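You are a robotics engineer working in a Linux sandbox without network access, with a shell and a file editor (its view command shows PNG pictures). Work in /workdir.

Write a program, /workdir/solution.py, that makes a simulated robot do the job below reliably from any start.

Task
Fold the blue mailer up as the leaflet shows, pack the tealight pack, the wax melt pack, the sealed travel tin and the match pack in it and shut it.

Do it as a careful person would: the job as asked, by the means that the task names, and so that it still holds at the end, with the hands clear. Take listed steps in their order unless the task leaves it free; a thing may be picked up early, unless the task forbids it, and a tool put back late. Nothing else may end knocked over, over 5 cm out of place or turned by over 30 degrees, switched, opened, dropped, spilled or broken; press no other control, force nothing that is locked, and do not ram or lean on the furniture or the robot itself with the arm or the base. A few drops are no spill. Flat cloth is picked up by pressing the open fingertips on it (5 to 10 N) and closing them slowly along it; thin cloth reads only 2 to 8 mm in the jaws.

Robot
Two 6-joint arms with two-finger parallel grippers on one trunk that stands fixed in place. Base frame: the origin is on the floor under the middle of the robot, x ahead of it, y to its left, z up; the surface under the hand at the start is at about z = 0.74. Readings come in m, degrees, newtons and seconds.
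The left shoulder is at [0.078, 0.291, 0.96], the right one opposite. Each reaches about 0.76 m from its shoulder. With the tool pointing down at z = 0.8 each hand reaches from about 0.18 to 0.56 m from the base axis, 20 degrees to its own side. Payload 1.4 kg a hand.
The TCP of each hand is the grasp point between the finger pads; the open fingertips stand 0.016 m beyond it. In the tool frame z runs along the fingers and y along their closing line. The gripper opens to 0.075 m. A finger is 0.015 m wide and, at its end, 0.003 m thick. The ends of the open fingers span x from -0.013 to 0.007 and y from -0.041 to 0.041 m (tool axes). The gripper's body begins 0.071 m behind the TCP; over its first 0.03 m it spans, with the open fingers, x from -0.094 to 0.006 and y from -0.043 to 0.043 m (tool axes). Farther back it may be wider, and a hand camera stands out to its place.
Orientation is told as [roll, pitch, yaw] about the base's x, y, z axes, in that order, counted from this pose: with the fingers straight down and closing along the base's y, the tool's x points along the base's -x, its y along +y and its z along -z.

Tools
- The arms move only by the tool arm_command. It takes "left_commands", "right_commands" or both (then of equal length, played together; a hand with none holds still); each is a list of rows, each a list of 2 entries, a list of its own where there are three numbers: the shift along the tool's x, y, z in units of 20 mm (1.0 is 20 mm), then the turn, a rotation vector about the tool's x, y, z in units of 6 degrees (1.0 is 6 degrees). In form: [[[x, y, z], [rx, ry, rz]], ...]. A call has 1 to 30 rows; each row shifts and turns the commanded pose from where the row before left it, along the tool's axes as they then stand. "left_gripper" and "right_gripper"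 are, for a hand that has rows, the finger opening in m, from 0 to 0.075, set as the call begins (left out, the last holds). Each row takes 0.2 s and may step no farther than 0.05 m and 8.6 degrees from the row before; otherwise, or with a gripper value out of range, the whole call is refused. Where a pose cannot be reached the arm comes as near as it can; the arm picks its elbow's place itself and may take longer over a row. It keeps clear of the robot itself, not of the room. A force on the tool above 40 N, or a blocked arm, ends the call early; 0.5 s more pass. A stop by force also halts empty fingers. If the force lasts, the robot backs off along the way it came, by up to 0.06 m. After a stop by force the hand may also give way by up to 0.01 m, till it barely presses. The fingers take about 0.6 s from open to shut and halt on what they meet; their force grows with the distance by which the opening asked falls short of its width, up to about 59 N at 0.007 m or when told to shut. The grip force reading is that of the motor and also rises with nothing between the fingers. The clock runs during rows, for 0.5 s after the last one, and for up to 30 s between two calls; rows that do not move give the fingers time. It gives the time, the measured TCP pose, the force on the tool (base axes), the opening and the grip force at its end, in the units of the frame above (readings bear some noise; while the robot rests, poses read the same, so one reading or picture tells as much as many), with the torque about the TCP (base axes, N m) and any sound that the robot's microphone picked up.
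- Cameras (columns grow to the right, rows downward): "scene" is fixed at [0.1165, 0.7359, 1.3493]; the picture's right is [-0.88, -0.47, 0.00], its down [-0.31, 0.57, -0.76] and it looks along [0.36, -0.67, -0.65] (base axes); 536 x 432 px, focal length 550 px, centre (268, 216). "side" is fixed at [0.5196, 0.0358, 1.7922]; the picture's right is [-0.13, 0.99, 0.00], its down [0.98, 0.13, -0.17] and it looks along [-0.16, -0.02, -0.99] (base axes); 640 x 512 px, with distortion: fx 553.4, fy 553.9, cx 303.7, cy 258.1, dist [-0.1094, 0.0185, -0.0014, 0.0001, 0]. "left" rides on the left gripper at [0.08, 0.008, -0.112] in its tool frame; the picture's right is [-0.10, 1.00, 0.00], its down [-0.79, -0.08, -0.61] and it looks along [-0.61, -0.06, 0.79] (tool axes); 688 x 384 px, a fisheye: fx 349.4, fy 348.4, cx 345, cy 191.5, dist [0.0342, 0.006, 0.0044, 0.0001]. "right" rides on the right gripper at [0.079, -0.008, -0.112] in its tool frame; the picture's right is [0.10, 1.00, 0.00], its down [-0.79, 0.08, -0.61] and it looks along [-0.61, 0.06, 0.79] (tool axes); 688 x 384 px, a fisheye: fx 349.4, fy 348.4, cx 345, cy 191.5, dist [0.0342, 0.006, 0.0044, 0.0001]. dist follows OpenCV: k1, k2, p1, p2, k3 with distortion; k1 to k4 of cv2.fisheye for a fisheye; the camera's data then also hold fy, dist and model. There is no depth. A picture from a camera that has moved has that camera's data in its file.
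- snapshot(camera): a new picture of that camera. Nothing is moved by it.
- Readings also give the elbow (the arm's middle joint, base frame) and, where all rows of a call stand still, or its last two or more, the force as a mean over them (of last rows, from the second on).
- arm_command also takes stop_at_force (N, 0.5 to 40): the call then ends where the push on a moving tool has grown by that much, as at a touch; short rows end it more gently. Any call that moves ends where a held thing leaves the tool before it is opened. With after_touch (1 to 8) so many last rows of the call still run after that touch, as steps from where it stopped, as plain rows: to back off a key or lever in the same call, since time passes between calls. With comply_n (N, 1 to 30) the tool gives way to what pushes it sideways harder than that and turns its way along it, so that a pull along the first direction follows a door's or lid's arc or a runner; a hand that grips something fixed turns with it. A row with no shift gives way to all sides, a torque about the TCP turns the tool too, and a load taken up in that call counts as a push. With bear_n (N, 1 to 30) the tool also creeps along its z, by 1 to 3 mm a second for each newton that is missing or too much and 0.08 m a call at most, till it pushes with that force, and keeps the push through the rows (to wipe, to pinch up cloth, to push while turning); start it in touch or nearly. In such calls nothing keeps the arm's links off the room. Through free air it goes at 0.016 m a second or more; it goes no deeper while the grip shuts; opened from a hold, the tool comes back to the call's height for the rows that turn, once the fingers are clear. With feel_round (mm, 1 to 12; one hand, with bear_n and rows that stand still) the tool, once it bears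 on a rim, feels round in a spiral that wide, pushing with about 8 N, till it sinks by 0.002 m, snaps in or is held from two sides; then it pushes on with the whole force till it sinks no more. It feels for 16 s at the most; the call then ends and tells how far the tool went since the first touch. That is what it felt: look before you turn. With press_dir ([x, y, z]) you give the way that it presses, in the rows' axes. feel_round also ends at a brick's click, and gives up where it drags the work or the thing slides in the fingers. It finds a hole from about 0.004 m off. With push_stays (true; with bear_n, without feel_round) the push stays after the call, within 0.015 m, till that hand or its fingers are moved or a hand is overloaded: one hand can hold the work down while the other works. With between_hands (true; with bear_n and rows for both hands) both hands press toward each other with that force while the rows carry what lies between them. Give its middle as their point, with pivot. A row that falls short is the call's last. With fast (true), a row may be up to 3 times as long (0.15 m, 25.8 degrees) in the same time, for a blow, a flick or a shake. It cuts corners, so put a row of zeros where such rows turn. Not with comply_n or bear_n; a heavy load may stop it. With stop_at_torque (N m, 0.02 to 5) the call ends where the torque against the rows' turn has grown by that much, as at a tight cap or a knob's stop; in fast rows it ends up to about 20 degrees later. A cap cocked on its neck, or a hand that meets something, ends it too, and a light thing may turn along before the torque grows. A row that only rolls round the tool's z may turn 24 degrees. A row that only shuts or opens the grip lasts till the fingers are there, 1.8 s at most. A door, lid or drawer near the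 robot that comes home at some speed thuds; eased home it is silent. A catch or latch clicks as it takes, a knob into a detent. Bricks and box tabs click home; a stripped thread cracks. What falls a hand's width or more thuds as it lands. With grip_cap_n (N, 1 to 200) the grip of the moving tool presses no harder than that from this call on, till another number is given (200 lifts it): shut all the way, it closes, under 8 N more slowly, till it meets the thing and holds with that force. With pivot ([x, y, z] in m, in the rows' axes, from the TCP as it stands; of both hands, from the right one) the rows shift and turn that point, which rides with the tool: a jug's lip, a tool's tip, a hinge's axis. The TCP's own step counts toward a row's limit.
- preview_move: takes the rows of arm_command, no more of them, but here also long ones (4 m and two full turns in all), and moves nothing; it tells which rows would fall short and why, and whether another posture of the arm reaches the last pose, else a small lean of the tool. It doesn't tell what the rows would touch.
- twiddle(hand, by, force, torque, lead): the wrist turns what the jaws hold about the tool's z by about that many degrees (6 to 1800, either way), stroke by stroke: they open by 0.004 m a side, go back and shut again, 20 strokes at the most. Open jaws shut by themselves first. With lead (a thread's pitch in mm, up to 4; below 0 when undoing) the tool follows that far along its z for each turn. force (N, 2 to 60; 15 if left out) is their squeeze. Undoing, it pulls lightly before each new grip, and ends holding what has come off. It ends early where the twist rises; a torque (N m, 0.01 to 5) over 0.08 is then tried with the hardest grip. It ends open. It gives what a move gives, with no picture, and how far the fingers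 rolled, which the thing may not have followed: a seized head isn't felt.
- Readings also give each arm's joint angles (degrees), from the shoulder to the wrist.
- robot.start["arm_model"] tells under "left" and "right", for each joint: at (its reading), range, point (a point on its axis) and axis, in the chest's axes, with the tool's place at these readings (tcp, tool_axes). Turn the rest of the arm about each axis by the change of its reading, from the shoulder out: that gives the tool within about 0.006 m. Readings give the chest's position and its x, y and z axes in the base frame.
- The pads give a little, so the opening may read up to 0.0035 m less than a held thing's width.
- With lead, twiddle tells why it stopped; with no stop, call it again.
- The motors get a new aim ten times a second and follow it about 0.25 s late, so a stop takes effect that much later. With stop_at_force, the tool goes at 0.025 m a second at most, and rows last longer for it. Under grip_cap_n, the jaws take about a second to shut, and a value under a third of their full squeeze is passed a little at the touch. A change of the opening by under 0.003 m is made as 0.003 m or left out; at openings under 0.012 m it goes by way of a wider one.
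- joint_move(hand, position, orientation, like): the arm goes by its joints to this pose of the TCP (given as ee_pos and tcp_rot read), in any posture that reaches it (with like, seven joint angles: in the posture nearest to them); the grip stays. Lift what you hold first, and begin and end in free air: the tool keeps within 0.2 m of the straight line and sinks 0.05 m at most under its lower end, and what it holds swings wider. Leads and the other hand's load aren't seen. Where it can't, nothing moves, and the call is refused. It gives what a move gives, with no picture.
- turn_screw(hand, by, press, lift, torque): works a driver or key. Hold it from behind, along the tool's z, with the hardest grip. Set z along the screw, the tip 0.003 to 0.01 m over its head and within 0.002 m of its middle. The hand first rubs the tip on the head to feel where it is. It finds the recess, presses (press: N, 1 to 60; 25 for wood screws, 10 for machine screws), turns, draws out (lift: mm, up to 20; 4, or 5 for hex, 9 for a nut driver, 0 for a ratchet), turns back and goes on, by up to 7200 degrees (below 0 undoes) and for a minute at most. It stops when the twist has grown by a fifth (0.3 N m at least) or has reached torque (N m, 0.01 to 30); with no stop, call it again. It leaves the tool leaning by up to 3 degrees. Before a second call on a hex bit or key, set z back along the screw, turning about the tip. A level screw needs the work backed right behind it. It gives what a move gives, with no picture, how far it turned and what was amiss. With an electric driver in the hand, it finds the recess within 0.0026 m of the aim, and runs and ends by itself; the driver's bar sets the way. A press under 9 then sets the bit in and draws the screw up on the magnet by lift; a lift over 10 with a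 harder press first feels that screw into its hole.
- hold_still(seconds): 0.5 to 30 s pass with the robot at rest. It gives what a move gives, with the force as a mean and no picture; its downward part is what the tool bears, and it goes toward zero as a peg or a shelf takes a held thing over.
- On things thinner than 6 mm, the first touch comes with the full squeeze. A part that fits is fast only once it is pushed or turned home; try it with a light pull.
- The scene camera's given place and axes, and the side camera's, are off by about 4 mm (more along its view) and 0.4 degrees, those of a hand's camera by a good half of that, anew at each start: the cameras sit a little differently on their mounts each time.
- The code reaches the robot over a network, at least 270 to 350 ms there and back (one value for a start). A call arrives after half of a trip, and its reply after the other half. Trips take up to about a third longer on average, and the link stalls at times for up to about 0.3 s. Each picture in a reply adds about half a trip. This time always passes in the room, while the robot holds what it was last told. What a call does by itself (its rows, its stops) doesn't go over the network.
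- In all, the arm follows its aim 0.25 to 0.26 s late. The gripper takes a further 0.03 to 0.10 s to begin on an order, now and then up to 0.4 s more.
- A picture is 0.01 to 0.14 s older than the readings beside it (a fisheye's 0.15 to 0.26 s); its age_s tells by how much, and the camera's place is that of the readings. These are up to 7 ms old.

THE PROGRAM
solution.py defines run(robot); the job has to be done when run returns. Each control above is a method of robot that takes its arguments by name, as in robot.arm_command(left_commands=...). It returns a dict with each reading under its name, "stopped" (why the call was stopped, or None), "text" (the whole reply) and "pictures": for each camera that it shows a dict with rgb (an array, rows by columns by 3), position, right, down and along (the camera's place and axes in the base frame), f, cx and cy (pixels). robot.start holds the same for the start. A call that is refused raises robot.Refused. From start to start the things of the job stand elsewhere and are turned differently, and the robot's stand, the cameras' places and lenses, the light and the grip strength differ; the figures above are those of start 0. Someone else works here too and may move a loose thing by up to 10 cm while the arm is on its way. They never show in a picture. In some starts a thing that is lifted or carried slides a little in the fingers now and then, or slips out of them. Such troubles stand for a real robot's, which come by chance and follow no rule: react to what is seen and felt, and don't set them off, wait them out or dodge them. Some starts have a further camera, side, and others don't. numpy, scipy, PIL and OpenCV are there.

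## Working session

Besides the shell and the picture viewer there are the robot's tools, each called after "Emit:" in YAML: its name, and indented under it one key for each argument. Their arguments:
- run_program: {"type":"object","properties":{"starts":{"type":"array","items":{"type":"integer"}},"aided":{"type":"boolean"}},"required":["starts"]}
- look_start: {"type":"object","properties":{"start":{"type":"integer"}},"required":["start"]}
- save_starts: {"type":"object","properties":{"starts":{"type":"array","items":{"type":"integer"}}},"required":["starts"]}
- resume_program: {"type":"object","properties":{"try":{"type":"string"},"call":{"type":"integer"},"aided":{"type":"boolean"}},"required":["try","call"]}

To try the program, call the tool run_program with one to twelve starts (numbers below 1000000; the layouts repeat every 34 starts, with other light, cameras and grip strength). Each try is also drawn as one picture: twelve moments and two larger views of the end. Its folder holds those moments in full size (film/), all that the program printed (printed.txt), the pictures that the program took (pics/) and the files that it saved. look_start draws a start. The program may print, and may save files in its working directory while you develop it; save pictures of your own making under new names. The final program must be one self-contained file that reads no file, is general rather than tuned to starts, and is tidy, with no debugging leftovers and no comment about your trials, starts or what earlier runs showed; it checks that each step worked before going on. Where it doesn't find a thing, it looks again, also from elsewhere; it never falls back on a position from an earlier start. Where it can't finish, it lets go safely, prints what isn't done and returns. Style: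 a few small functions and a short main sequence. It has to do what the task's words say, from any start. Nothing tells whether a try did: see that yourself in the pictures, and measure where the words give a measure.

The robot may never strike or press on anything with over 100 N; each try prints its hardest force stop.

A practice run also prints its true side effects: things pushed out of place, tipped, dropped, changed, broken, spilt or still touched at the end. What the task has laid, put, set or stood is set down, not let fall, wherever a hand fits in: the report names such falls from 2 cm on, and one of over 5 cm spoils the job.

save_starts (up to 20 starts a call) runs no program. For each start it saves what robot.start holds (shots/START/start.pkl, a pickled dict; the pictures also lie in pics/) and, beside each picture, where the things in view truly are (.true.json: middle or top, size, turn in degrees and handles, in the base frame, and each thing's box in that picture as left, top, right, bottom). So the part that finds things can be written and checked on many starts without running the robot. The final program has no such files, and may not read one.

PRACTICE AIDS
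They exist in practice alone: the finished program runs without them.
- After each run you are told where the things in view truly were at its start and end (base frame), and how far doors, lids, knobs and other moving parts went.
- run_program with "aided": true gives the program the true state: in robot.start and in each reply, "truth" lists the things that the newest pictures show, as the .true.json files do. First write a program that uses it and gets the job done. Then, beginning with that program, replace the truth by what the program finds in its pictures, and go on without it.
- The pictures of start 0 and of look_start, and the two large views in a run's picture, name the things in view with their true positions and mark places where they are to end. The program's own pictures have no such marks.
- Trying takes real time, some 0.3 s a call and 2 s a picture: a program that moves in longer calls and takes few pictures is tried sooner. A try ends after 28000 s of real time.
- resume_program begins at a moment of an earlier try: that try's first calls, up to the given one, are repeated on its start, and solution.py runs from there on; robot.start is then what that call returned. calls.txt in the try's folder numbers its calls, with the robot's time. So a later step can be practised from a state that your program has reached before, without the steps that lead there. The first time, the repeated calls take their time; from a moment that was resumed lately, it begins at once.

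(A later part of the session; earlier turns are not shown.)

Emit:
run_program:
  starts: [105,106,107,108,109,110,111,112,113,114,115,116]

```text
start 105: the program ran to its end; ended at 953 s after 519 calls; force stops 0; side effects: none; picture: runs/087_start105/film.png
truly, at the start (base frame, m): blue mailer middle [0.454, -0.006, 0.741], turned -91.0 degrees; tealight pack middle [0.342, 0.173, 0.749], turned 23.0 degrees; blue mailer inside top [0.458, -0.006, 0.743], turned -91.0 degrees; wax melt pack middle [0.633, 0.259, 0.749], turned -49.0 degrees; sealed travel tin middle [0.413, -0.314, 0.75], turned -1.0 degrees; match pack middle [0.582, -0.28, 0.748], turned 88.0 degrees; blue mailer left front ear middle [0.369, 0.111, 0.741], turned to -0.0 degrees (shut 90.0, open 0.0); blue mailer front wall middle [0.367, -0.005, 0.741], turned to 0.0 degrees (shut 90.0, open 0.0); blue mailer left outer wall middle [0.456, 0.117, 0.741], turned to -0.0 degrees (shut 90.0, open 0.0); blue mailer right front ear middle [0.366, -0.121, 0.741], turned to -0.0 degrees (shut 90.0, open 0.0); blue mailer left wall top middle [0.457, 0.149, 0.741], turned to 0.0 degrees (shut 90.0, open 0.0); blue mailer left inner wall middle [0.457, 0.181, 0.741], turned to 0.0 degrees (shut 90.0, open 0.0); blue mailer right wall top middle [0.452, -0.161, 0.741], turned to 0.0 degrees (shut 90.0, open 0.0); blue mailer right outer wall middle [0.453, -0.128, 0.741], turned to -0.0 degrees (shut 90.0, open 0.0); blue mailer right inner wall middle [0.452, -0.193, 0.741], turned to 0.0 degrees (shut 90.0, open 0.0); blue mailer left back ear middle [0.543, 0.109, 0.741], turned to 0.0 degrees (shut 90.0, open 0.0)
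truly, at the end (base frame, m): blue mailer left wall top middle [0.401, 0.095, 0.8], turned to 80.4 degrees (shut 90.0, open 0.0); blue mailer left outer wall middle [0.401, 0.098, 0.771], turned to 89.6 degrees (shut 90.0, open 0.0); blue mailer right wall top middle [0.401, -0.086, 0.8], turned to 81.6 degrees (shut 90.0, open 0.0); blue mailer left inner wall middle [0.401, 0.091, 0.772], turned to 98.8 degrees (shut 90.0, open 0.0); blue mailer right outer wall middle [0.401, -0.089, 0.771], turned to 89.6 degrees (shut 90.0, open 0.0); blue mailer right inner wall middle [0.401, -0.082, 0.772], turned to 97.6 degrees (shut 90.0, open 0.0); blue mailer right lid wing middle [0.401, -0.077, 0.776], turned to 91.8 degrees (shut 90.0, open 0.0); blue votive cup middle [0.44, -0.56, 0.766], turned -90.0 degrees; blue mailer front wall middle [0.341, 0.005, 0.77], turned to 89.1 degrees (shut 90.0, open 0.0); blue mailer tuck flap middle [0.344, 0.005, 0.769], turned to 88.5 degrees (shut 90.0, open 0.0); blue mailer lid middle [0.401, 0.005, 0.797], turned to 91.0 degrees (shut 90.0, open 0.0); white votive cup middle [0.54, -0.56, 0.766], turned -90.0 degrees; blue mailer back wall middle [0.459, 0.005, 0.771], turned to 91.3 degrees (shut 90.0, open 0.0); green votive cup middle [0.44, -0.66, 0.766], turned -90.0 degrees
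truly, parts that move: blue mailer left front ear turns from 90 (shut) to 0 (open) degrees: -0 at the start, -23.3 to 166.4 on the way, 89.5 at the end; blue mailer front wall turns from 90 (shut) to 0 (open) degrees: 0 at the start, 0 to 145 on the way, 89.1 at the end; blue mailer left outer wall turns from 90 (shut) to 0 (open) degrees: -0 at the start, -0 to 90.6 on the way, 89.6 at the end; blue mailer right front ear turns from 90 (shut) to 0 (open) degrees: -0 at the start, -23.3 to 166.6 on the way, 89.5 at the end; blue mailer left wall top turns from 90 (shut) to 0 (open) degrees: 0 at the start, 0 to 99.1 on the way, 80.4 at the end; blue mailer left inner wall turns from 90 (shut) to 0 (open) degrees: 0 at the start, 0 to 110.2 on the way, 98.8 at the end; blue mailer right wall top turns from 90 (shut) to 0 (open) degrees: 0 at the start, 0 to 99 on the way, 81.6 at the end; blue mailer right outer wall turns from 90 (shut) to 0 (open) degrees: -0 at the start, -0 to 90.6 on the way, 89.6 at the end

start 106: the program ran to its end; ended at 888 s after 480 calls; force stops 0; side effects: none; picture: runs/087_start106/film.png
truly, at the start (base frame, m): blue mailer middle [0.426, 0.05, 0.741], turned -88.0 degrees; tealight pack middle [0.369, 0.321, 0.749], turned 16.0 degrees; blue mailer inside top [0.43, 0.05, 0.743], turned -88.0 degrees; wax melt pack middle [0.477, 0.34, 0.749], turned -47.0 degrees; sealed travel tin middle [0.514, -0.244, 0.75], turned -172.0 degrees; match pack middle [0.483, -0.314, 0.748], turned -15.0 degrees; blue mailer left front ear middle [0.335, 0.163, 0.741], turned to -0.0 degrees (shut 90.0, open 0.0); blue mailer left outer wall middle [0.421, 0.172, 0.741], turned to -0.0 degrees (shut 90.0, open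 0.0); blue mailer left wall top middle [0.42, 0.205, 0.741], turned to 0.0 degrees (shut 90.0, open 0.0); blue mailer left inner wall middle [0.419, 0.236, 0.741], turned to 0.0 degrees (shut 90.0, open 0.0); blue mailer right front ear middle [0.343, -0.069, 0.741], turned to -0.0 degrees (shut 90.0, open 0.0); blue mailer front wall middle [0.338, 0.047, 0.741], turned to 0.0 degrees (shut 90.0, open 0.0); blue mailer right wall top middle [0.432, -0.105, 0.741], turned to 0.0 degrees (shut 90.0, open 0.0); blue mailer left back ear middle [0.508, 0.169, 0.741], turned to 0.0 degrees (shut 90.0, open 0.0); blue mailer right inner wall middle [0.433, -0.137, 0.741], turned to 0.0 degrees (shut 90.0, open 0.0); blue mailer right outer wall middle [0.43, -0.073, 0.741], turned to -0.0 degrees (shut 90.0, open 0.0)
truly, at the end (base frame, m): blue votive cup middle [0.39, -0.51, 0.766], turned -90.0 degrees; blue mailer left wall top middle [0.405, 0.093, 0.8], turned to 79.9 degrees (shut 90.0, open 0.0); blue mailer right wall top middle [0.409, -0.087, 0.8], turned to 80.8 degrees (shut 90.0, open 0.0); blue mailer left outer wall middle [0.405, 0.097, 0.771], turned to 89.6 degrees (shut 90.0, open 0.0); blue mailer right outer wall middle [0.409, -0.09, 0.771], turned to 89.6 degrees (shut 90.0, open 0.0); blue mailer left inner wall middle [0.405, 0.09, 0.772], turned to 99.3 degrees (shut 90.0, open 0.0); blue mailer left lid wing middle [0.405, 0.084, 0.776], turned to 92.3 degrees (shut 90.0, open 0.0); blue mailer right inner wall middle [0.409, -0.083, 0.772], turned to 98.4 degrees (shut 90.0, open 0.0); white votive cup middle [0.49, -0.51, 0.766], turned -90.0 degrees; green votive cup middle [0.39, -0.61, 0.766], turned -90.0 degrees; blue mailer front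 wall middle [0.348, 0.002, 0.77], turned to 89.2 degrees (shut 90.0, open 0.0); blue mailer lid middle [0.407, 0.003, 0.797], turned to 91.1 degrees (shut 90.0, open 0.0); red votive cup middle [0.49, -0.61, 0.766], turned -90.0 degrees; blue mailer back wall middle [0.465, 0.005, 0.771], turned to 91.2 degrees (shut 90.0, open 0.0)
truly, parts that move: blue mailer left front ear turns from 90 (shut) to 0 (open) degrees: -0 at the start, -36.8 to 166.3 on the way, 89.5 at the end; blue mailer left outer wall turns from 90 (shut) to 0 (open) degrees: -0 at the start, -0 to 90.6 on the way, 89.6 at the end; blue mailer left wall top turns from 90 (shut) to 0 (open) degrees: 0 at the start, 0 to 98.9 on the way, 79.9 at the end; blue mailer left inner wall turns from 90 (shut) to 0 (open) degrees: 0 at the start, 0 to 111.3 on the way, 99.3 at the end; blue mailer right front ear turns from 90 (shut) to 0 (open) degrees: -0 at the start, -36.8 to 166 on the way, 89.5 at the end; blue mailer front wall turns from 90 (shut) to 0 (open) degrees: 0 at the start, 0 to 149.1 on the way, 89.2 at the end; blue mailer right wall top turns from 90 (shut) to 0 (open) degrees: 0 at the start, 0 to 99.1 on the way, 80.8 at the end; blue mailer left back ear turns from 90 (shut) to 0 (open) degrees: 0 at the start, -39.4 to 171 on the way, 89.5 at the end

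start 107: the program ran to its end; ended at 888 s after 506 calls; force stops 0; side effects: none; picture: runs/087_start107/film.png
truly, at the start (base frame, m): blue mailer middle [0.448, 0.083, 0.741], turned -98.0 degrees; tealight pack middle [0.516, 0.393, 0.749], turned -166.0 degrees; blue mailer inside top [0.452, 0.082, 0.743], turned -98.0 degrees; wax melt pack middle [0.364, 0.372, 0.749], turned -122.0 degrees; sealed travel tin middle [0.518, -0.334, 0.75], turned -115.0 degrees; match pack middle [0.423, -0.184, 0.748], turned 142.0 degrees; blue mailer right front ear middle [0.347, -0.02, 0.741], turned to -0.0 degrees (shut 90.0, open 0.0); blue mailer right inner wall middle [0.423, -0.102, 0.741], turned to 0.0 degrees (shut 90.0, open 0.0); blue mailer right wall top middle [0.427, -0.07, 0.741], turned to 0.0 degrees (shut 90.0, open 0.0); blue mailer right outer wall middle [0.432, -0.038, 0.741], turned to -0.0 degrees (shut 90.0, open 0.0); blue mailer front wall middle [0.361, 0.095, 0.741], turned to 0.0 degrees (shut 90.0, open 0.0); blue mailer right back ear middle [0.518, -0.044, 0.741], turned to 0.0 degrees (shut 90.0, open 0.0); blue mailer left front ear middle [0.378, 0.21, 0.741], turned to -0.0 degrees (shut 90.0, open 0.0); blue mailer left wall top middle [0.469, 0.236, 0.741], turned to 0.0 degrees (shut 90.0, open 0.0); blue mailer left outer wall middle [0.465, 0.204, 0.741], turned to -0.0 degrees (shut 90.0, open 0.0); blue mailer left inner wall middle [0.473, 0.268, 0.741], turned to 0.0 degrees (shut 90.0, open 0.0)
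truly, at the end (base frame, m): blue mailer middle [0.409, 0.005, 0.741], turned -90.0 degrees; blue votive cup middle [0.44, -0.46, 0.766], turned -90.0 degrees; blue mailer left wall top middle [0.41, 0.095, 0.8], turned to 80.7 degrees (shut 90.0, open 0.0); blue mailer right wall top middle [0.409, -0.085, 0.8], turned to 81.2 degrees (shut 90.0, open 0.0); blue mailer left outer wall middle [0.41, 0.099, 0.771], turned to 89.6 degrees (shut 90.0, open 0.0); blue mailer left inner wall middle [0.41, 0.092, 0.772], turned to 98.5 degrees (shut 90.0, open 0.0); blue mailer right outer wall middle [0.409, -0.088, 0.771], turned to 89.6 degrees (shut 90.0, open 0.0); blue mailer left lid wing middle [0.41, 0.086, 0.776], turned to 91.8 degrees (shut 90.0, open 0.0); blue mailer right inner wall middle [0.409, -0.081, 0.772], turned to 98.1 degrees (shut 90.0, open 0.0); blue mailer right lid wing middle [0.409, -0.076, 0.776], turned to 91.2 degrees (shut 90.0, open 0.0); green votive cup middle [0.44, -0.56, 0.766], turned -90.0 degrees; white votive cup middle [0.54, -0.46, 0.766], turned -90.0 degrees; blue mailer front wall middle [0.35, 0.005, 0.77], turned to 89.1 degrees (shut 90.0, open 0.0); blue mailer tuck flap middle [0.353, 0.005, 0.769], turned to 88.5 degrees (shut 90.0, open 0.0); blue mailer lid middle [0.41, 0.005, 0.797], turned to 91.0 degrees (shut 90.0, open 0.0); red votive cup middle [0.54, -0.56, 0.766], turned -90.0 degrees
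truly, parts that move: blue mailer right front ear turns from 90 (shut) to 0 (open) degrees: -0 at the start, -26.3 to 165.9 on the way, 89.5 at the end; blue mailer right inner wall turns from 90 (shut) to 0 (open) degrees: 0 at the start, 0 to 110.9 on the way, 98.1 at the end; blue mailer right wall top turns from 90 (shut) to 0 (open) degrees: 0 at the start, 0 to 99 on the way, 81.2 at the end; blue mailer right outer wall turns from 90 (shut) to 0 (open) degrees: -0 at the start, -0 to 90.6 on the way, 89.6 at the end; blue mailer front wall turns from 90 (shut) to 0 (open) degrees: 0 at the start, 0 to 146.2 on the way, 89.1 at the end; blue mailer right back ear turns from 90 (shut) to 0 (open) degrees: 0 at the start, -41.4 to 172 on the way, 89.5 at the end; blue mailer left front ear turns from 90 (shut) to 0 (open) degrees: -0 at the start, -26.3 to 165.8 on the way, 89.5 at the end; blue mailer left wall top turns from 90 (shut) to 0 (open) degrees: 0 at the start, 0 to 99 on the way, 80.7 at the end

start 108: the program ran to its end; ended at 684 s after 399 calls; force stops 0; side effects: none; picture: runs/087_start108/film.png
truly, at the start (base frame, m): blue mailer middle [0.387, 0.045, 0.741], turned 32.0 degrees; tealight pack middle [0.316, 0.408, 0.749], turned -76.0 degrees; blue mailer inside top [0.385, 0.049, 0.743], turned 32.0 degrees; wax melt pack middle [0.457, 0.42, 0.749], turned 178.0 degrees; sealed travel tin middle [0.224, -0.147, 0.75], turned 100.0 degrees; match pack middle [0.429, -0.24, 0.748], turned -46.0 degrees; blue mailer right lid wing middle [0.382, 0.249, 0.741], turned to 0.0 degrees (shut 90.0, open 0.0); blue mailer tuck flap middle [0.252, 0.264, 0.741], turned to -0.0 degrees (shut 90.0, open 0.0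); blue mailer lid middle [0.295, 0.194, 0.741], turned to -0.0 degrees (shut 90.0, open 0.0); blue mailer right back ear middle [0.44, 0.18, 0.741], turned to 0.0 degrees (shut 90.0, open 0.0); blue mailer left wall top middle [0.256, -0.036, 0.741], turned to 0.0 degrees (shut 90.0, open 0.0); blue mailer left inner wall middle [0.229, -0.053, 0.741], turned to 0.0 degrees (shut 90.0, open 0.0); blue mailer left outer wall middle [0.283, -0.019, 0.741], turned to -0.0 degrees (shut 90.0, open 0.0); blue mailer back wall middle [0.341, 0.12, 0.741], turned to -0.0 degrees (shut 90.0, open 0.0); blue mailer left front ear middle [0.334, -0.089, 0.741], turned to -0.0 degrees (shut 90.0, open 0.0); blue mailer left back ear middle [0.243, 0.058, 0.741], turned to 0.0 degrees (shut 90.0, open 0.0)
truly, at the end (base frame, m): blue mailer middle [0.401, -0.001, 0.741], turned -90.0 degrees; tealight pack middle [0.433, 0.016, 0.752], turned -94.0 degrees; blue mailer inside top [0.405, -0.001, 0.743], turned -90.0 degrees; wax melt pack middle [0.38, 0.018, 0.752], turned 85.0 degrees; sealed travel tin middle [0.197, -0.2, 0.75], turned 98.0 degrees; match pack middle [0.432, -0.308, 0.748], turned 0.0 degrees; blue votive cup middle [0.29, -0.41, 0.766], turned -90.0 degrees; white votive cup middle [0.39, -0.41, 0.766], turned -90.0 degrees; green votive cup middle [0.29, -0.51, 0.766], turned -90.0 degrees; red votive cup middle [0.39, -0.51, 0.766], turned -90.0 degrees; blue mailer left lid wing middle [0.457, 0.103, 0.858], turned to 1.3 degrees (shut 90.0, open 0.0); blue mailer left wall top middle [0.401, 0.089, 0.8], turned to 80.2 degrees (shut 90.0, open 0.0); blue mailer right lid wing middle [0.458, -0.104, 0.858], turned to 0.0 degrees (shut 90.0, open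 0.0); blue mailer right wall top middle [0.402, -0.091, 0.8], turned to 80.7 degrees (shut 90.0, open 0.0); blue mailer left outer wall middle [0.401, 0.093, 0.771], turned to 89.6 degrees (shut 90.0, open 0.0); blue mailer right outer wall middle [0.402, -0.094, 0.771], turned to 89.6 degrees (shut 90.0, open 0.0)
truly, parts that move: blue mailer right lid wing turns from 90 (shut) to 0 (open) degrees: 0 at the start, 0 to 0 on the way, 0 at the end; blue mailer tuck flap turns from 90 (shut) to 0 (open) degrees: -0 at the start, -0 to 6.1 on the way, 0.2 at the end; blue mailer lid turns from 90 (shut) to 0 (open) degrees: -0 at the start, -7.6 to 58.3 on the way, 3.6 at the end; blue mailer right back ear turns from 90 (shut) to 0 (open) degrees: 0 at the start, -27.9 to 172 on the way, 89.5 at the end; blue mailer left wall top turns from 90 (shut) to 0 (open) degrees: 0 at the start, 0 to 98.3 on the way, 80.2 at the end; blue mailer left inner wall turns from 90 (shut) to 0 (open) degrees: 0 at the start, 0 to 111.7 on the way, 99 at the end; blue mailer left outer wall turns from 90 (shut) to 0 (open) degrees: -0 at the start, -0 to 90.6 on the way, 89.6 at the end; blue mailer back wall turns from 90 (shut) to 0 (open) degrees: -0 at the start, -0 to 146.8 on the way, 89.4 at the end
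Stopped: the sealed travel tin does not get into the mailer. Not done: pack items, fold flaps, shut lid.

start 109: the program ran to its end; ended at 969 s after 516 calls; force stops 0; side effects: none; picture: runs/087_start109/film.png
truly, at the start (base frame, m): blue mailer middle [0.429, 0.11, 0.741], turned -119.0 degrees; tealight pack middle [0.348, 0.393, 0.749], turned -66.0 degrees; blue mailer inside top [0.433, 0.108, 0.743], turned -119.0 degrees; wax melt pack middle [0.631, 0.334, 0.749], turned -49.0 degrees; sealed travel tin middle [0.519, -0.223, 0.75], turned 86.0 degrees; match pack middle [0.7, -0.176, 0.748], turned -47.0 degrees; blue votive cup middle [0.44, -0.46, 0.766], turned -90.0 degrees; green votive cup middle [0.44, -0.56, 0.766], turned -90.0 degrees; white votive cup middle [0.54, -0.46, 0.766], turned -90.0 degrees; red votive cup middle [0.54, -0.56, 0.766], turned -90.0 degrees; blue mailer left front ear middle [0.409, 0.254, 0.741], turned to -0.0 degrees (shut 90.0, open 0.0); blue mailer right inner wall middle [0.339, -0.053, 0.741], turned to 0.0 degrees (shut 90.0, open 0.0)
truly, at the end (base frame, m): blue votive cup middle [0.44, -0.46, 0.766], turned -90.0 degrees; blue mailer left wall top middle [0.432, 0.092, 0.8], turned to 80.1 degrees (shut 90.0, open 0.0); blue mailer left outer wall middle [0.432, 0.095, 0.771], turned to 89.6 degrees (shut 90.0, open 0.0); blue mailer right wall top middle [0.436, -0.088, 0.8], turned to 80.9 degrees (shut 90.0, open 0.0); blue mailer left inner wall middle [0.432, 0.088, 0.772], turned to 99.1 degrees (shut 90.0, open 0.0); green votive cup middle [0.44, -0.56, 0.766], turned -90.0 degrees; blue mailer right outer wall middle [0.436, -0.092, 0.771], turned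 to 89.6 degrees (shut 90.0, open 0.0); blue mailer right inner wall middle [0.436, -0.085, 0.772], turned to 98.3 degrees (shut 90.0, open 0.0); white votive cup middle [0.54, -0.46, 0.766], turned -90.0 degrees; blue mailer right lid wing middle [0.436, -0.079, 0.776], turned to 92.0 degrees (shut 90.0, open 0.0); blue mailer front wall middle [0.375, 0.001, 0.77], turned to 89.2 degrees (shut 90.0, open 0.0); blue mailer lid middle [0.434, 0.002, 0.797], turned to 91.1 degrees (shut 90.0, open 0.0); red votive cup middle [0.54, -0.56, 0.766], turned -90.0 degrees; blue mailer back wall middle [0.492, 0.003, 0.771], turned to 91.2 degrees (shut 90.0, open 0.0)
truly, parts that move: blue mailer left front ear turns from 90 (shut) to 0 (open) degrees: -0 at the start, -22.1 to 166.2 on the way, 89.5 at the end; blue mailer right inner wall turns from 90 (shut) to 0 (open) degrees: 0 at the start, 0 to 112.2 on the way, 98.3 at the end; blue mailer front wall turns from 90 (shut) to 0 (open) degrees: 0 at the start, 0 to 144.5 on the way, 89.2 at the end; blue mailer left outer wall turns from 90 (shut) to 0 (open) degrees: -0 at the start, -0 to 90.6 on the way, 89.6 at the end; blue mailer left wall top turns from 90 (shut) to 0 (open) degrees: 0 at the start, 0 to 99.1 on the way, 80.1 at the end; blue mailer left inner wall turns from 90 (shut) to 0 (open) degrees: 0 at the start, 0 to 110.7 on the way, 99.1 at the end; blue mailer right front ear turns from 90 (shut) to 0 (open) degrees: -0 at the start, -22.1 to 166.6 on the way, 89.5 at the end; blue mailer back wall turns from 90 (shut) to 0 (open) degrees: -0 at the start, -0 to 145 on the way, 91.2 at the end

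start 110: the program ran to its end; ended at 952 s after 531 calls; force stops 0; side effects: none; picture: runs/087_start110/film.png
truly, at the start (base frame, m): blue mailer middle [0.379, 0.016, 0.741], turned 151.0 degrees; tealight pack middle [0.56, 0.225, 0.749], turned 84.0 degrees; blue mailer inside top [0.377, 0.013, 0.743], turned 151.0 degrees; wax melt pack middle [0.478, 0.338, 0.749], turned 137.0 degrees; sealed travel tin middle [0.572, -0.278, 0.75], turned 31.0 degrees; match pack middle [0.321, -0.416, 0.748], turned 123.0 degrees; blue mailer right front ear middle [0.32, 0.149, 0.741], turned to -0.0 degrees (shut 90.0, open 0.0); blue mailer left lid wing middle [0.382, -0.187, 0.741], turned to 0.0 degrees (shut 90.0, open 0.0); blue mailer right outer wall middle [0.272, 0.077, 0.741], turned to -0.0 degrees (shut 90.0, open 0.0); blue mailer right wall top middle [0.244, 0.092, 0.741], turned to -0.0 degrees (shut 90.0, open 0.0); blue mailer lid middle [0.293, -0.136, 0.741], turned to -0.0 degrees (shut 90.0, open 0.0); blue mailer right inner wall middle [0.216, 0.108, 0.741], turned to -0.0 degrees (shut 90.0, open 0.0); blue mailer left back ear middle [0.437, -0.116, 0.741], turned to 0.0 degrees (shut 90.0, open 0.0); blue mailer tuck flap middle [0.252, -0.208, 0.741], turned to -0.0 degrees (shut 90.0, open 0.0); blue mailer back wall middle [0.335, -0.06, 0.741], turned to -0.0 degrees (shut 90.0, open 0.0); blue mailer front wall middle [0.422, 0.093, 0.741], turned to 0.0 degrees (shut 90.0, open 0.0)
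truly, at the end (base frame, m): blue mailer left wall top middle [0.409, 0.101, 0.8], turned to 79.7 degrees (shut 90.0, open 0.0); blue mailer left outer wall middle [0.409, 0.105, 0.771], turned to 89.6 degrees (shut 90.0, open 0.0); blue mailer left inner wall middle [0.409, 0.098, 0.772], turned to 99.5 degrees (shut 90.0, open 0.0); blue mailer right wall top middle [0.408, -0.079, 0.8], turned to 81.4 degrees (shut 90.0, open 0.0); blue votive cup middle [0.39, -0.56, 0.766], turned -90.0 degrees; blue mailer right outer wall middle [0.408, -0.082, 0.771], turned to 89.6 degrees (shut 90.0, open 0.0); blue mailer right inner wall middle [0.408, -0.075, 0.772], turned to 97.8 degrees (shut 90.0, open 0.0); blue mailer front wall middle [0.349, 0.011, 0.77], turned to 89.3 degrees (shut 90.0, open 0.0); blue mailer tuck flap middle [0.352, 0.011, 0.769], turned to 88.4 degrees (shut 90.0, open 0.0); white votive cup middle [0.49, -0.56, 0.766], turned -90.0 degrees; blue mailer lid middle [0.409, 0.011, 0.797], turned to 91.2 degrees (shut 90.0, open 0.0); green votive cup middle [0.39, -0.66, 0.766], turned -90.0 degrees; blue mailer back wall middle [0.467, 0.011, 0.771], turned to 91.1 degrees (shut 90.0, open 0.0); red votive cup middle [0.49, -0.66, 0.766], turned -90.0 degrees
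truly, parts that move: blue mailer right front ear turns from 90 (shut) to 0 (open) degrees: -0 at the start, -30 to 166.1 on the way, 89.5 at the end; blue mailer left lid wing turns from 90 (shut) to 0 (open) degrees: 0 at the start, -2.1 to 172 on the way, 92.7 at the end; blue mailer right outer wall turns from 90 (shut) to 0 (open) degrees: -0 at the start, -1.6 to 90.6 on the way, 89.6 at the end; blue mailer right wall top turns from 90 (shut) to 0 (open) degrees: -0 at the start, -0 to 99 on the way, 81.4 at the end; blue mailer lid turns from 90 (shut) to 0 (open) degrees: -0 at the start, -16.4 to 91.2 on the way, 91.2 at the end; blue mailer right inner wall turns from 90 (shut) to 0 (open) degrees: -0 at the start, -0 to 108.1 on the way, 97.8 at the end; blue mailer left back ear turns from 90 (shut) to 0 (open) degrees: 0 at the start, -48.8 to 172 on the way, 89.5 at the end; blue mailer tuck flap turns from 90 (shut) to 0 (open) degrees: -0 at the start, -0 to 122.1 on the way, 88.4 at the end

start 111: the program ran to its end; ended at 920 s after 501 calls; force stops 0; side effects: none; picture: runs/087_start111/film.png
truly, at the start (base frame, m): blue mailer middle [0.388, -0.082, 0.741], turned -102.0 degrees; tealight pack middle [0.548, 0.188, 0.749], turned -55.0 degrees; blue mailer inside top [0.392, -0.082, 0.743], turned -102.0 degrees; wax melt pack middle [0.518, 0.333, 0.749], turned -175.0 degrees; sealed travel tin middle [0.693, -0.228, 0.75], turned 172.0 degrees; match pack middle [0.526, -0.31, 0.748], turned 34.0 degrees; blue votive cup middle [0.39, -0.51, 0.766], turned -90.0 degrees; green votive cup middle [0.39, -0.61, 0.766], turned -90.0 degrees; white votive cup middle [0.49, -0.51, 0.766], turned -90.0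 degrees; blue mailer right inner wall middle [0.348, -0.264, 0.741], turned to 0.0 degrees (shut 90.0, open 0.0); red votive cup middle [0.49, -0.61, 0.766], turned -90.0 degrees; blue mailer right wall top middle [0.354, -0.233, 0.741], turned to 0.0 degrees (shut 90.0, open 0.0); blue mailer right outer wall middle [0.361, -0.201, 0.741], turned to -0.0 degrees (shut 90.0, open 0.0); blue mailer right front ear middle [0.278, -0.176, 0.741], turned to -0.0 degrees (shut 90.0, open 0.0); blue mailer right back ear middle [0.447, -0.213, 0.741], turned to 0.0 degrees (shut 90.0, open 0.0)
truly, at the end (base frame, m): blue votive cup middle [0.39, -0.51, 0.766], turned -90.0 degrees; blue mailer left wall top middle [0.427, 0.097, 0.8], turned to 80.5 degrees (shut 90.0, open 0.0); blue mailer left outer wall middle [0.427, 0.1, 0.771], turned to 89.6 degrees (shut 90.0, open 0.0); blue mailer right wall top middle [0.424, -0.084, 0.8], turned to 82.3 degrees (shut 90.0, open 0.0); blue mailer left inner wall middle [0.427, 0.093, 0.772], turned to 98.7 degrees (shut 90.0, open 0.0); blue mailer right outer wall middle [0.424, -0.087, 0.771], turned to 89.6 degrees (shut 90.0, open 0.0); white votive cup middle [0.49, -0.51, 0.766], turned -90.0 degrees; blue mailer right inner wall middle [0.424, -0.08, 0.772], turned to 97.0 degrees (shut 90.0, open 0.0); green votive cup middle [0.39, -0.61, 0.766], turned -90.0 degrees; blue mailer front wall middle [0.366, 0.008, 0.77], turned to 89.2 degrees (shut 90.0, open 0.0); blue mailer lid middle [0.426, 0.006, 0.797], turned to 91.1 degrees (shut 90.0, open 0.0); red votive cup middle [0.49, -0.61, 0.766], turned -90.0 degrees; blue mailer back wall middle [0.484, 0.005, 0.771], turned to 91.2 degrees (shut 90.0, open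 0.0)
truly, parts that move: blue mailer right inner wall turns from 90 (shut) to 0 (open) degrees: 0 at the start, 0 to 108.7 on the way, 97 at the end; blue mailer right wall top turns from 90 (shut) to 0 (open) degrees: 0 at the start, 0 to 99 on the way, 82.3 at the end; blue mailer right outer wall turns from 90 (shut) to 0 (open) degrees: -0 at the start, -0 to 90.6 on the way, 89.6 at the end; blue mailer right front ear turns from 90 (shut) to 0 (open) degrees: -0 at the start, -27.9 to 166.5 on the way, 89.5 at the end; blue mailer right back ear turns from 90 (shut) to 0 (open) degrees: 0 at the start, -50 to 170.2 on the way, 89.5 at the end; blue mailer front wall turns from 90 (shut) to 0 (open) degrees: 0 at the start, 0 to 146.8 on the way, 89.2 at the end; blue mailer left inner wall turns from 90 (shut) to 0 (open) degrees: 0 at the start, 0 to 111 on the way, 98.7 at the end; blue mailer right lid wing turns from 90 (shut) to 0 (open) degrees: 0 at the start, 0 to 172 on the way, 92 at the end

start 112: the program ran to its end; ended at 881 s after 493 calls; force stops 0; side effects: none; picture: runs/087_start112/film.png
truly, at the start (base frame, m): blue mailer middle [0.482, 0.005, 0.741], turned -178.0 degrees; tealight pack middle [0.348, 0.245, 0.749], turned 92.0 degrees; blue mailer inside top [0.483, 0.001, 0.743], turned -178.0 degrees; wax melt pack middle [0.483, 0.232, 0.749], turned -18.0 degrees; sealed travel tin middle [0.334, -0.394, 0.75], turned 42.0 degrees; match pack middle [0.428, -0.357, 0.748], turned 165.0 degrees; blue mailer right inner wall middle [0.296, -0.002, 0.741], turned to 0.0 degrees (shut 90.0, open 0.0); blue mailer right front ear middle [0.363, 0.087, 0.741], turned to -0.0 degrees (shut 90.0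, open 0.0); blue mailer right wall top middle [0.328, -0.001, 0.741], turned to 0.0 degrees (shut 90.0, open 0.0); blue mailer right outer wall middle [0.36, 0.0, 0.741], turned to -0.0 degrees (shut 90.0, open 0.0); blue mailer right back ear middle [0.37, -0.086, 0.741], turned to 0.0 degrees (shut 90.0, open 0.0); blue mailer right lid wing middle [0.386, -0.175, 0.741], turned to 0.0 degrees (shut 90.0, open 0.0); blue mailer front wall middle [0.479, 0.093, 0.741], turned to 0.0 degrees (shut 90.0, open 0.0); blue mailer back wall middle [0.486, -0.083, 0.741], turned to -0.0 degrees (shut 90.0, open 0.0); blue mailer lid middle [0.49, -0.169, 0.741], turned to -0.0 degrees (shut 90.0, open 0.0); blue mailer tuck flap middle [0.493, -0.252, 0.741], turned to -0.0 degrees (shut 90.0, open 0.0)
truly, at the end (base frame, m): blue mailer middle [0.419, 0.014, 0.741], turned -93.0 degrees; blue mailer left wall top middle [0.424, 0.104, 0.8], turned to 80.4 degrees (shut 90.0, open 0.0); blue mailer left outer wall middle [0.424, 0.107, 0.771], turned to 89.6 degrees (shut 90.0, open 0.0); blue mailer right wall top middle [0.415, -0.076, 0.8], turned to 80.9 degrees (shut 90.0, open 0.0); blue mailer left inner wall middle [0.423, 0.1, 0.772], turned to 98.8 degrees (shut 90.0, open 0.0); blue votive cup middle [0.39, -0.56, 0.766], turned -90.0 degrees; blue mailer left lid wing middle [0.423, 0.095, 0.776], turned to 91.7 degrees (shut 90.0, open 0.0); blue mailer right outer wall middle [0.415, -0.08, 0.771], turned to 89.6 degrees (shut 90.0, open 0.0); blue mailer right inner wall middle [0.415, -0.073, 0.772], turned to 98.3 degrees (shut 90.0, open 0.0); white votive cup middle [0.49, -0.56, 0.766], turned -90.0 degrees; blue mailer front wall middle [0.36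, 0.017, 0.77], turned to 89.3 degrees (shut 90.0, open 0.0); blue mailer lid middle [0.42, 0.014, 0.797], turned to 91.2 degrees (shut 90.0, open 0.0); green votive cup middle [0.39, -0.66, 0.766], turned -90.0 degrees; blue mailer back wall middle [0.478, 0.011, 0.771], turned to 91.1 degrees (shut 90.0, open 0.0); red votive cup middle [0.49, -0.66, 0.766], turned -90.0 degrees
truly, parts that move: blue mailer right inner wall turns from 90 (shut) to 0 (open) degrees: 0 at the start, 0 to 110.6 on the way, 98.3 at the end; blue mailer right front ear turns from 90 (shut) to 0 (open) degrees: -0 at the start, -25 to 166.2 on the way, 89.5 at the end; blue mailer right wall top turns from 90 (shut) to 0 (open) degrees: 0 at the start, 0 to 99 on the way, 80.9 at the end; blue mailer right outer wall turns from 90 (shut) to 0 (open) degrees: -0 at the start, -0 to 90.6 on the way, 89.6 at the end; blue mailer right back ear turns from 90 (shut) to 0 (open) degrees: 0 at the start, -46.2 to 172 on the way, 89.6 at the end; blue mailer right lid wing turns from 90 (shut) to 0 (open) degrees: 0 at the start, 0 to 172 on the way, 92.4 at the end; blue mailer front wall turns from 90 (shut) to 0 (open) degrees: 0 at the start, 0 to 145.8 on the way, 89.3 at the end; blue mailer back wall turns from 90 (shut) to 0 (open) degrees: -0 at the start, -0 to 151.4 on the way, 91.1 at the end

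start 113: the program ran to its end; ended at 1040 s after 570 calls; force stops 0; side effects: none; picture: runs/087_start113/film.png
truly, at the start (base frame, m): blue mailer middle [0.422, -0.116, 0.741], turned -1.0 degrees; tealight pack middle [0.351, 0.283, 0.749], turned 172.0 degrees; blue mailer inside top [0.422, -0.112, 0.743], turned -1.0 degrees; wax melt pack middle [0.283, 0.164, 0.749], turned -119.0 degrees; sealed travel tin middle [0.34, -0.34, 0.75], turned 129.0 degrees; match pack middle [0.246, -0.329, 0.748], turned 150.0 degrees; blue mailer left front ear middle [0.305, -0.202, 0.741], turned to -0.0 degrees (shut 90.0, open 0.0); blue mailer left lid wing middle [0.321, 0.06, 0.741], turned to 0.0 degrees (shut 90.0, open 0.0); blue mailer left back ear middle [0.307, -0.028, 0.741], turned to 0.0 degrees (shut 90.0, open 0.0); blue mailer front wall middle [0.421, -0.204, 0.741], turned to 0.0 degrees (shut 90.0, open 0.0); blue mailer left outer wall middle [0.3, -0.115, 0.741], turned to -0.0 degrees (shut 90.0, open 0.0); blue mailer left wall top middle [0.267, -0.115, 0.741], turned to 0.0 degrees (shut 90.0, open 0.0); blue mailer left inner wall middle [0.236, -0.114, 0.741], turned to 0.0 degrees (shut 90.0, open 0.0); blue mailer lid middle [0.424, 0.058, 0.741], turned to -0.0 degrees (shut 90.0, open 0.0); blue mailer back wall middle [0.423, -0.028, 0.741], turned to -0.0 degrees (shut 90.0, open 0.0); blue mailer tuck flap middle [0.425, 0.141, 0.741], turned to -0.0 degrees (shut 90.0, open 0.0)
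truly, at the end (base frame, m): blue mailer middle [0.433, -0.012, 0.741], turned -88.0 degrees; wax melt pack middle [0.394, 0.018, 0.752], turned -88.0 degrees; blue votive cup middle [0.34, -0.56, 0.766], turned -90.0 degrees; blue mailer right wall top middle [0.436, -0.102, 0.8], turned to 80.7 degrees (shut 90.0, open 0.0); blue mailer right outer wall middle [0.436, -0.106, 0.771], turned to 89.6 degrees (shut 90.0, open 0.0); blue mailer right lid wing middle [0.435, -0.094, 0.785], turned to 90.8 degrees (shut 90.0, open 0.0); blue mailer right inner wall middle [0.436, -0.099, 0.772], turned to 98.5 degrees (shut 90.0, open 0.0); blue mailer left wall top middle [0.429, 0.078, 0.8], turned to 80.4 degrees (shut 90.0, open 0.0); blue mailer left outer wall middle [0.429, 0.081, 0.771], turned to 89.6 degrees (shut 90.0, open 0.0); white votive cup middle [0.44, -0.56, 0.766], turned -90.0 degrees; blue mailer left lid wing middle [0.428, 0.07, 0.785], turned to 88.7 degrees (shut 90.0, open 0.0); blue mailer left inner wall middle [0.429, 0.074, 0.772], turned to 98.8 degrees (shut 90.0, open 0.0); blue mailer tuck flap middle [0.378, -0.015, 0.787], turned to 94.5 degrees (shut 90.0, open 0.0); blue mailer front wall middle [0.374, -0.015, 0.77], turned to 89.6 degrees (shut 90.0, open 0.0); blue mailer lid middle [0.435, -0.012, 0.806], turned to 83.9 degrees (shut 90.0, open 0.0); green votive cup middle [0.34, -0.66, 0.766], turned -90.0 degrees
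truly, parts that move: blue mailer left front ear turns from 90 (shut) to 0 (open) degrees: -0 at the start, -13.5 to 166.9 on the way, 89.6 at the end; blue mailer left lid wing turns from 90 (shut) to 0 (open) degrees: 0 at the start, -1.3 to 172 on the way, 88.7 at the end; blue mailer left back ear turns from 90 (shut) to 0 (open) degrees: 0 at the start, -27.9 to 172 on the way, 89.5 at the end; blue mailer front wall turns from 90 (shut) to 0 (open) degrees: 0 at the start, 0 to 141.2 on the way, 89.6 at the end; blue mailer left outer wall turns from 90 (shut) to 0 (open) degrees: -0 at the start, -0 to 90.7 on the way, 89.6 at the end; blue mailer left wall top turns from 90 (shut) to 0 (open) degrees: 0 at the start, 0 to 98.8 on the way, 80.4 at the end; blue mailer left inner wall turns from 90 (shut) to 0 (open) degrees: 0 at the start, 0 to 111.4 on the way, 98.8 at the end; blue mailer lid turns from 90 (shut) to 0 (open) degrees: -0 at the start, -11.4 to 84.4 on the way, 83.9 at the end
Stopped: the lid does not stay shut. Not done: shut lid.

start 114: the program ran to its end; ended at 971 s after 508 calls; force stops 0; side effects: none; picture: runs/087_start114/film.png
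truly, at the start (base frame, m): blue mailer middle [0.402, -0.084, 0.741], turned -104.0 degrees; tealight pack middle [0.554, 0.3, 0.749], turned -154.0 degrees; blue mailer inside top [0.406, -0.085, 0.743], turned -104.0 degrees; wax melt pack middle [0.563, 0.183, 0.749], turned 58.0 degrees; sealed travel tin middle [0.53, -0.317, 0.75], turned 14.0 degrees; match pack middle [0.537, -0.404, 0.748], turned -26.0 degrees; blue mailer right front ear middle [0.291, -0.177, 0.741], turned to -0.0 degrees (shut 90.0, open 0.0); blue mailer right outer wall middle [0.373, -0.204, 0.741], turned to -0.0 degrees (shut 90.0, open 0.0); blue mailer front wall middle [0.317, -0.064, 0.741], turned to 0.0 degrees (shut 90.0, open 0.0); blue mailer right wall top middle [0.366, -0.235, 0.741], turned to 0.0 degrees (shut 90.0, open 0.0); blue mailer right inner wall middle [0.358, -0.266, 0.741], turned to 0.0 degrees (shut 90.0, open 0.0); blue mailer right back ear middle [0.459, -0.218, 0.741], turned to 0.0 degrees (shut 90.0, open 0.0); blue mailer back wall middle [0.488, -0.105, 0.741], turned to -0.0 degrees (shut 90.0, open 0.0); blue mailer left front ear middle [0.345, 0.049, 0.741], turned to -0.0 degrees (shut 90.0, open 0.0); blue mailer left outer wall middle [0.431, 0.035, 0.741], turned to -0.0 degrees (shut 90.0, open 0.0); blue mailer right lid wing middle [0.549, -0.226, 0.741], turned to 0.0 degrees (shut 90.0, open 0.0)
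truly, at the end (base frame, m): blue mailer middle [0.428, 0.007, 0.741], turned -91.0 degrees; blue mailer left wall top middle [0.43, 0.098, 0.8], turned to 80.8 degrees (shut 90.0, open 0.0); blue votive cup middle [0.39, -0.56, 0.766], turned -90.0 degrees; blue mailer right wall top middle [0.426, -0.083, 0.8], turned to 82.5 degrees (shut 90.0, open 0.0); blue mailer left outer wall middle [0.43, 0.101, 0.771], turned to 89.6 degrees (shut 90.0, open 0.0); blue mailer left inner wall middle [0.43, 0.094, 0.772], turned to 98.4 degrees (shut 90.0, open 0.0); blue mailer right outer wall middle [0.426, -0.086, 0.771], turned to 89.6 degrees (shut 90.0, open 0.0); blue mailer right inner wall middle [0.426, -0.079, 0.772], turned to 96.7 degrees (shut 90.0, open 0.0); white votive cup middle [0.49, -0.56, 0.766], turned -90.0 degrees; blue mailer front wall middle [0.368, 0.009, 0.77], turned to 89.2 degrees (shut 90.0, open 0.0); blue mailer lid middle [0.428, 0.007, 0.797], turned to 91.1 degrees (shut 90.0, open 0.0); green votive cup middle [0.39, -0.66, 0.766], turned -90.0 degrees; blue mailer back wall middle [0.486, 0.006, 0.771], turned to 91.2 degrees (shut 90.0, open 0.0); red votive cup middle [0.49, -0.66, 0.766], turned -90.0 degrees
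truly, parts that move: blue mailer right front ear turns from 90 (shut) to 0 (open) degrees: -0 at the start, -24.4 to 166.4 on the way, 89.5 at the end; blue mailer right outer wall turns from 90 (shut) to 0 (open) degrees: -0 at the start, -0 to 90.7 on the way, 89.6 at the end; blue mailer front wall turns from 90 (shut) to 0 (open) degrees: 0 at the start, 0 to 145.4 on the way, 89.2 at the end; blue mailer right wall top turns from 90 (shut) to 0 (open) degrees: 0 at the start, 0 to 98.9 on the way, 82.5 at the end; blue mailer right inner wall turns from 90 (shut) to 0 (open) degrees: 0 at the start, 0 to 111.3 on the way, 96.7 at the end; blue mailer right back ear turns from 90 (shut) to 0 (open) degrees: 0 at the start, -32.5 to 172 on the way, 89.5 at the end; blue mailer back wall turns from 90 (shut) to 0 (open) degrees: -0 at the start, -0 to 148 on the way, 91.2 at the end; blue mailer left front ear turns from 90 (shut) to 0 (open) degrees: -0 at the start, -24.4 to 166.3 on the way, 89.5 at the end

start 115: the program ran to its end; ended at 847 s after 481 calls; force stops 0; side effects: none; picture: runs/087_start115/film.png
truly, at the start (base frame, m): blue mailer middle [0.372, -0.021, 0.741], turned -80.0 degrees; tealight pack middle [0.356, 0.316, 0.749], turned 169.0 degrees; blue mailer inside top [0.376, -0.02, 0.743], turned -80.0 degrees; wax melt pack middle [0.514, 0.308, 0.749], turned 70.0 degrees; sealed travel tin middle [0.486, -0.4, 0.75], turned -78.0 degrees; match pack middle [0.567, -0.309, 0.748], turned -77.0 degrees; blue mailer right inner wall middle [0.404, -0.205, 0.741], turned to 0.0 degrees (shut 90.0, open 0.0); blue mailer right wall top middle [0.399, -0.173, 0.741], turned to 0.0 degrees (shut 90.0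, open 0.0); blue mailer right outer wall middle [0.393, -0.142, 0.741], turned to -0.0 degrees (shut 90.0, open 0.0); blue mailer right front ear middle [0.307, -0.15, 0.741], turned to -0.0 degrees (shut 90.0, open 0.0); blue mailer right back ear middle [0.478, -0.12, 0.741], turned to 0.0 degrees (shut 90.0, open 0.0); blue mailer front wall middle [0.286, -0.036, 0.741], turned to 0.0 degrees (shut 90.0, open 0.0); blue mailer left front ear middle [0.267, 0.079, 0.741], turned to -0.0 degrees (shut 90.0, open 0.0); blue mailer left wall top middle [0.346, 0.132, 0.741], turned to 0.0 degrees (shut 90.0, open 0.0); blue mailer left outer wall middle [0.352, 0.1, 0.741], turned to -0.0 degrees (shut 90.0, open 0.0); blue mailer left inner wall middle [0.341, 0.163, 0.741], turned to 0.0 degrees (shut 90.0, open 0.0)
truly, at the end (base frame, m): blue votive cup middle [0.39, -0.51, 0.766], turned -90.0 degrees; blue mailer left wall top middle [0.41, 0.098, 0.8], turned to 80.0 degrees (shut 90.0, open 0.0); blue mailer left outer wall middle [0.41, 0.102, 0.771], turned to 89.6 degrees (shut 90.0, open 0.0); blue mailer right wall top middle [0.402, -0.082, 0.8], turned to 80.7 degrees (shut 90.0, open 0.0); blue mailer left inner wall middle [0.41, 0.095, 0.772], turned to 99.2 degrees (shut 90.0, open 0.0); blue mailer right outer wall middle [0.402, -0.085, 0.771], turned to 89.6 degrees (shut 90.0, open 0.0); white votive cup middle [0.49, -0.51, 0.766], turned -90.0 degrees; blue mailer right inner wall middle [0.403, -0.078, 0.772], turned to 98.5 degrees (shut 90.0, open 0.0); blue mailer right lid wing middle [0.403, -0.073, 0.776], turned to 91.0 degrees (shut 90.0, open 0.0); green votive cup middle [0.39, -0.61, 0.766], turned -90.0 degrees; blue mailer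 front wall middle [0.347, 0.011, 0.77], turned to 89.1 degrees (shut 90.0, open 0.0); blue mailer tuck flap middle [0.35, 0.011, 0.769], turned to 88.6 degrees (shut 90.0, open 0.0); blue mailer lid middle [0.407, 0.008, 0.797], turned to 91.0 degrees (shut 90.0, open 0.0); red votive cup middle [0.49, -0.61, 0.766], turned -90.0 degrees; blue mailer back wall middle [0.465, 0.006, 0.771], turned to 91.3 degrees (shut 90.0, open 0.0)
truly, parts that move: blue mailer right inner wall turns from 90 (shut) to 0 (open) degrees: 0 at the start, 0 to 110.6 on the way, 98.5 at the end; blue mailer right wall top turns from 90 (shut) to 0 (open) degrees: 0 at the start, 0 to 99 on the way, 80.7 at the end; blue mailer right outer wall turns from 90 (shut) to 0 (open) degrees: -0 at the start, -0 to 90.6 on the way, 89.6 at the end; blue mailer right front ear turns from 90 (shut) to 0 (open) degrees: -0 at the start, -25.3 to 166.7 on the way, 89.5 at the end; blue mailer right back ear turns from 90 (shut) to 0 (open) degrees: 0 at the start, -35.4 to 172 on the way, 89.5 at the end; blue mailer front wall turns from 90 (shut) to 0 (open) degrees: 0 at the start, 0 to 145.8 on the way, 89.1 at the end; blue mailer left front ear turns from 90 (shut) to 0 (open) degrees: -0 at the start, -25.3 to 166.4 on the way, 89.5 at the end; blue mailer left wall top turns from 90 (shut) to 0 (open) degrees: 0 at the start, 0 to 98.4 on the way, 80 at the end

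start 116: the program ran to its end; ended at 963 s after 503 calls; force stops 0; side effects: none; picture: runs/087_start116/film.png
truly, at the start (base frame, m): blue mailer middle [0.435, -0.082, 0.741], turned 2.0 degrees; tealight pack middle [0.445, 0.307, 0.749], turned 145.0 degrees; blue mailer inside top [0.435, -0.078, 0.743], turned 2.0 degrees; wax melt pack middle [0.692, 0.286, 0.749], turned -147.0 degrees; sealed travel tin middle [0.583, -0.344, 0.75], turned 106.0 degrees; match pack middle [0.487, -0.296, 0.748], turned 131.0 degrees; blue votive cup middle [0.39, -0.51, 0.766], turned -90.0 degrees; green votive cup middle [0.39, -0.61, 0.766], turned -90.0 degrees; white votive cup middle [0.49, -0.51, 0.766], turned -90.0 degrees; blue mailer left lid wing middle [0.325, 0.09, 0.741], turned to 0.0 degrees (shut 90.0, open 0.0); blue mailer left back ear middle [0.316, 0.001, 0.741], turned to 0.0 degrees (shut 90.0, open 0.0); red votive cup middle [0.49, -0.61, 0.766], turned -90.0 degrees; blue mailer left wall top middle [0.281, -0.088, 0.741], turned to -0.0 degrees (shut 90.0, open 0.0); blue mailer left inner wall middle [0.249, -0.089, 0.741], turned to -0.0 degrees (shut 90.0, open 0.0); blue mailer left outer wall middle [0.313, -0.086, 0.741], turned to -0.0 degrees (shut 90.0, open 0.0); blue mailer lid middle [0.429, 0.093, 0.741], turned to -0.0 degrees (shut 90.0, open 0.0)
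truly, at the end (base frame, m): blue votive cup middle [0.39, -0.51, 0.766], turned -90.0 degrees; blue mailer left wall top middle [0.423, 0.101, 0.8], turned to 80.3 degrees (shut 90.0, open 0.0); blue mailer left outer wall middle [0.422, 0.105, 0.771], turned to 89.6 degrees (shut 90.0, open 0.0); blue mailer left inner wall middle [0.423, 0.098, 0.772], turned to 98.9 degrees (shut 90.0, open 0.0); blue mailer right wall top middle [0.436, -0.078, 0.8], turned to 82.1 degrees (shut 90.0, open 0.0); white votive cup middle [0.49, -0.51, 0.766], turned -90.0 degrees; blue mailer right outer wall middle [0.436, -0.082, 0.771], turned to 89.6 degrees (shut 90.0, open 0.0); blue mailer right inner wall middle [0.436, -0.075, 0.772], turned to 97.1 degrees (shut 90.0, open 0.0); blue mailer right lid wing middle [0.435, -0.069, 0.776], turned to 92.7 degrees (shut 90.0, open 0.0); green votive cup middle [0.39, -0.61, 0.766], turned -90.0 degrees; blue mailer front wall middle [0.37, 0.007, 0.77], turned to 89.1 degrees (shut 90.0, open 0.0); blue mailer tuck flap middle [0.373, 0.007, 0.769], turned to 88.5 degrees (shut 90.0, open 0.0); blue mailer lid middle [0.43, 0.012, 0.797], turned to 91.0 degrees (shut 90.0, open 0.0); red votive cup middle [0.49, -0.61, 0.766], turned -90.0 degrees; blue mailer back wall middle [0.488, 0.016, 0.771], turned to 91.3 degrees (shut 90.0, open 0.0)
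truly, parts that move: blue mailer left lid wing turns from 90 (shut) to 0 (open) degrees: 0 at the start, 0 to 172 on the way, 92.1 at the end; blue mailer left back ear turns from 90 (shut) to 0 (open) degrees: 0 at the start, -27.5 to 171.2 on the way, 89.5 at the end; blue mailer left wall top turns from 90 (shut) to 0 (open) degrees: -0 at the start, -0 to 98.3 on the way, 80.3 at the end; blue mailer left inner wall turns from 90 (shut) to 0 (open) degrees: -0 at the start, -0 to 111 on the way, 98.9 at the end; blue mailer left outer wall turns from 90 (shut) to 0 (open) degrees: -0 at the start, -0 to 90.6 on the way, 89.6 at the end; blue mailer lid turns from 90 (shut) to 0 (open) degrees: -0 at the start, -7.6 to 91 on the way, 91 at the end; blue mailer left front ear turns from 90 (shut) to 0 (open) degrees: -0 at the start, -25.2 to 165.8 on the way, 89.5 at the end; blue mailer tuck flap turns from 90 (shut) to 0 (open) degrees: -0 at the start, -2.2 to 120.6 on the way, 88.5 at the end
```

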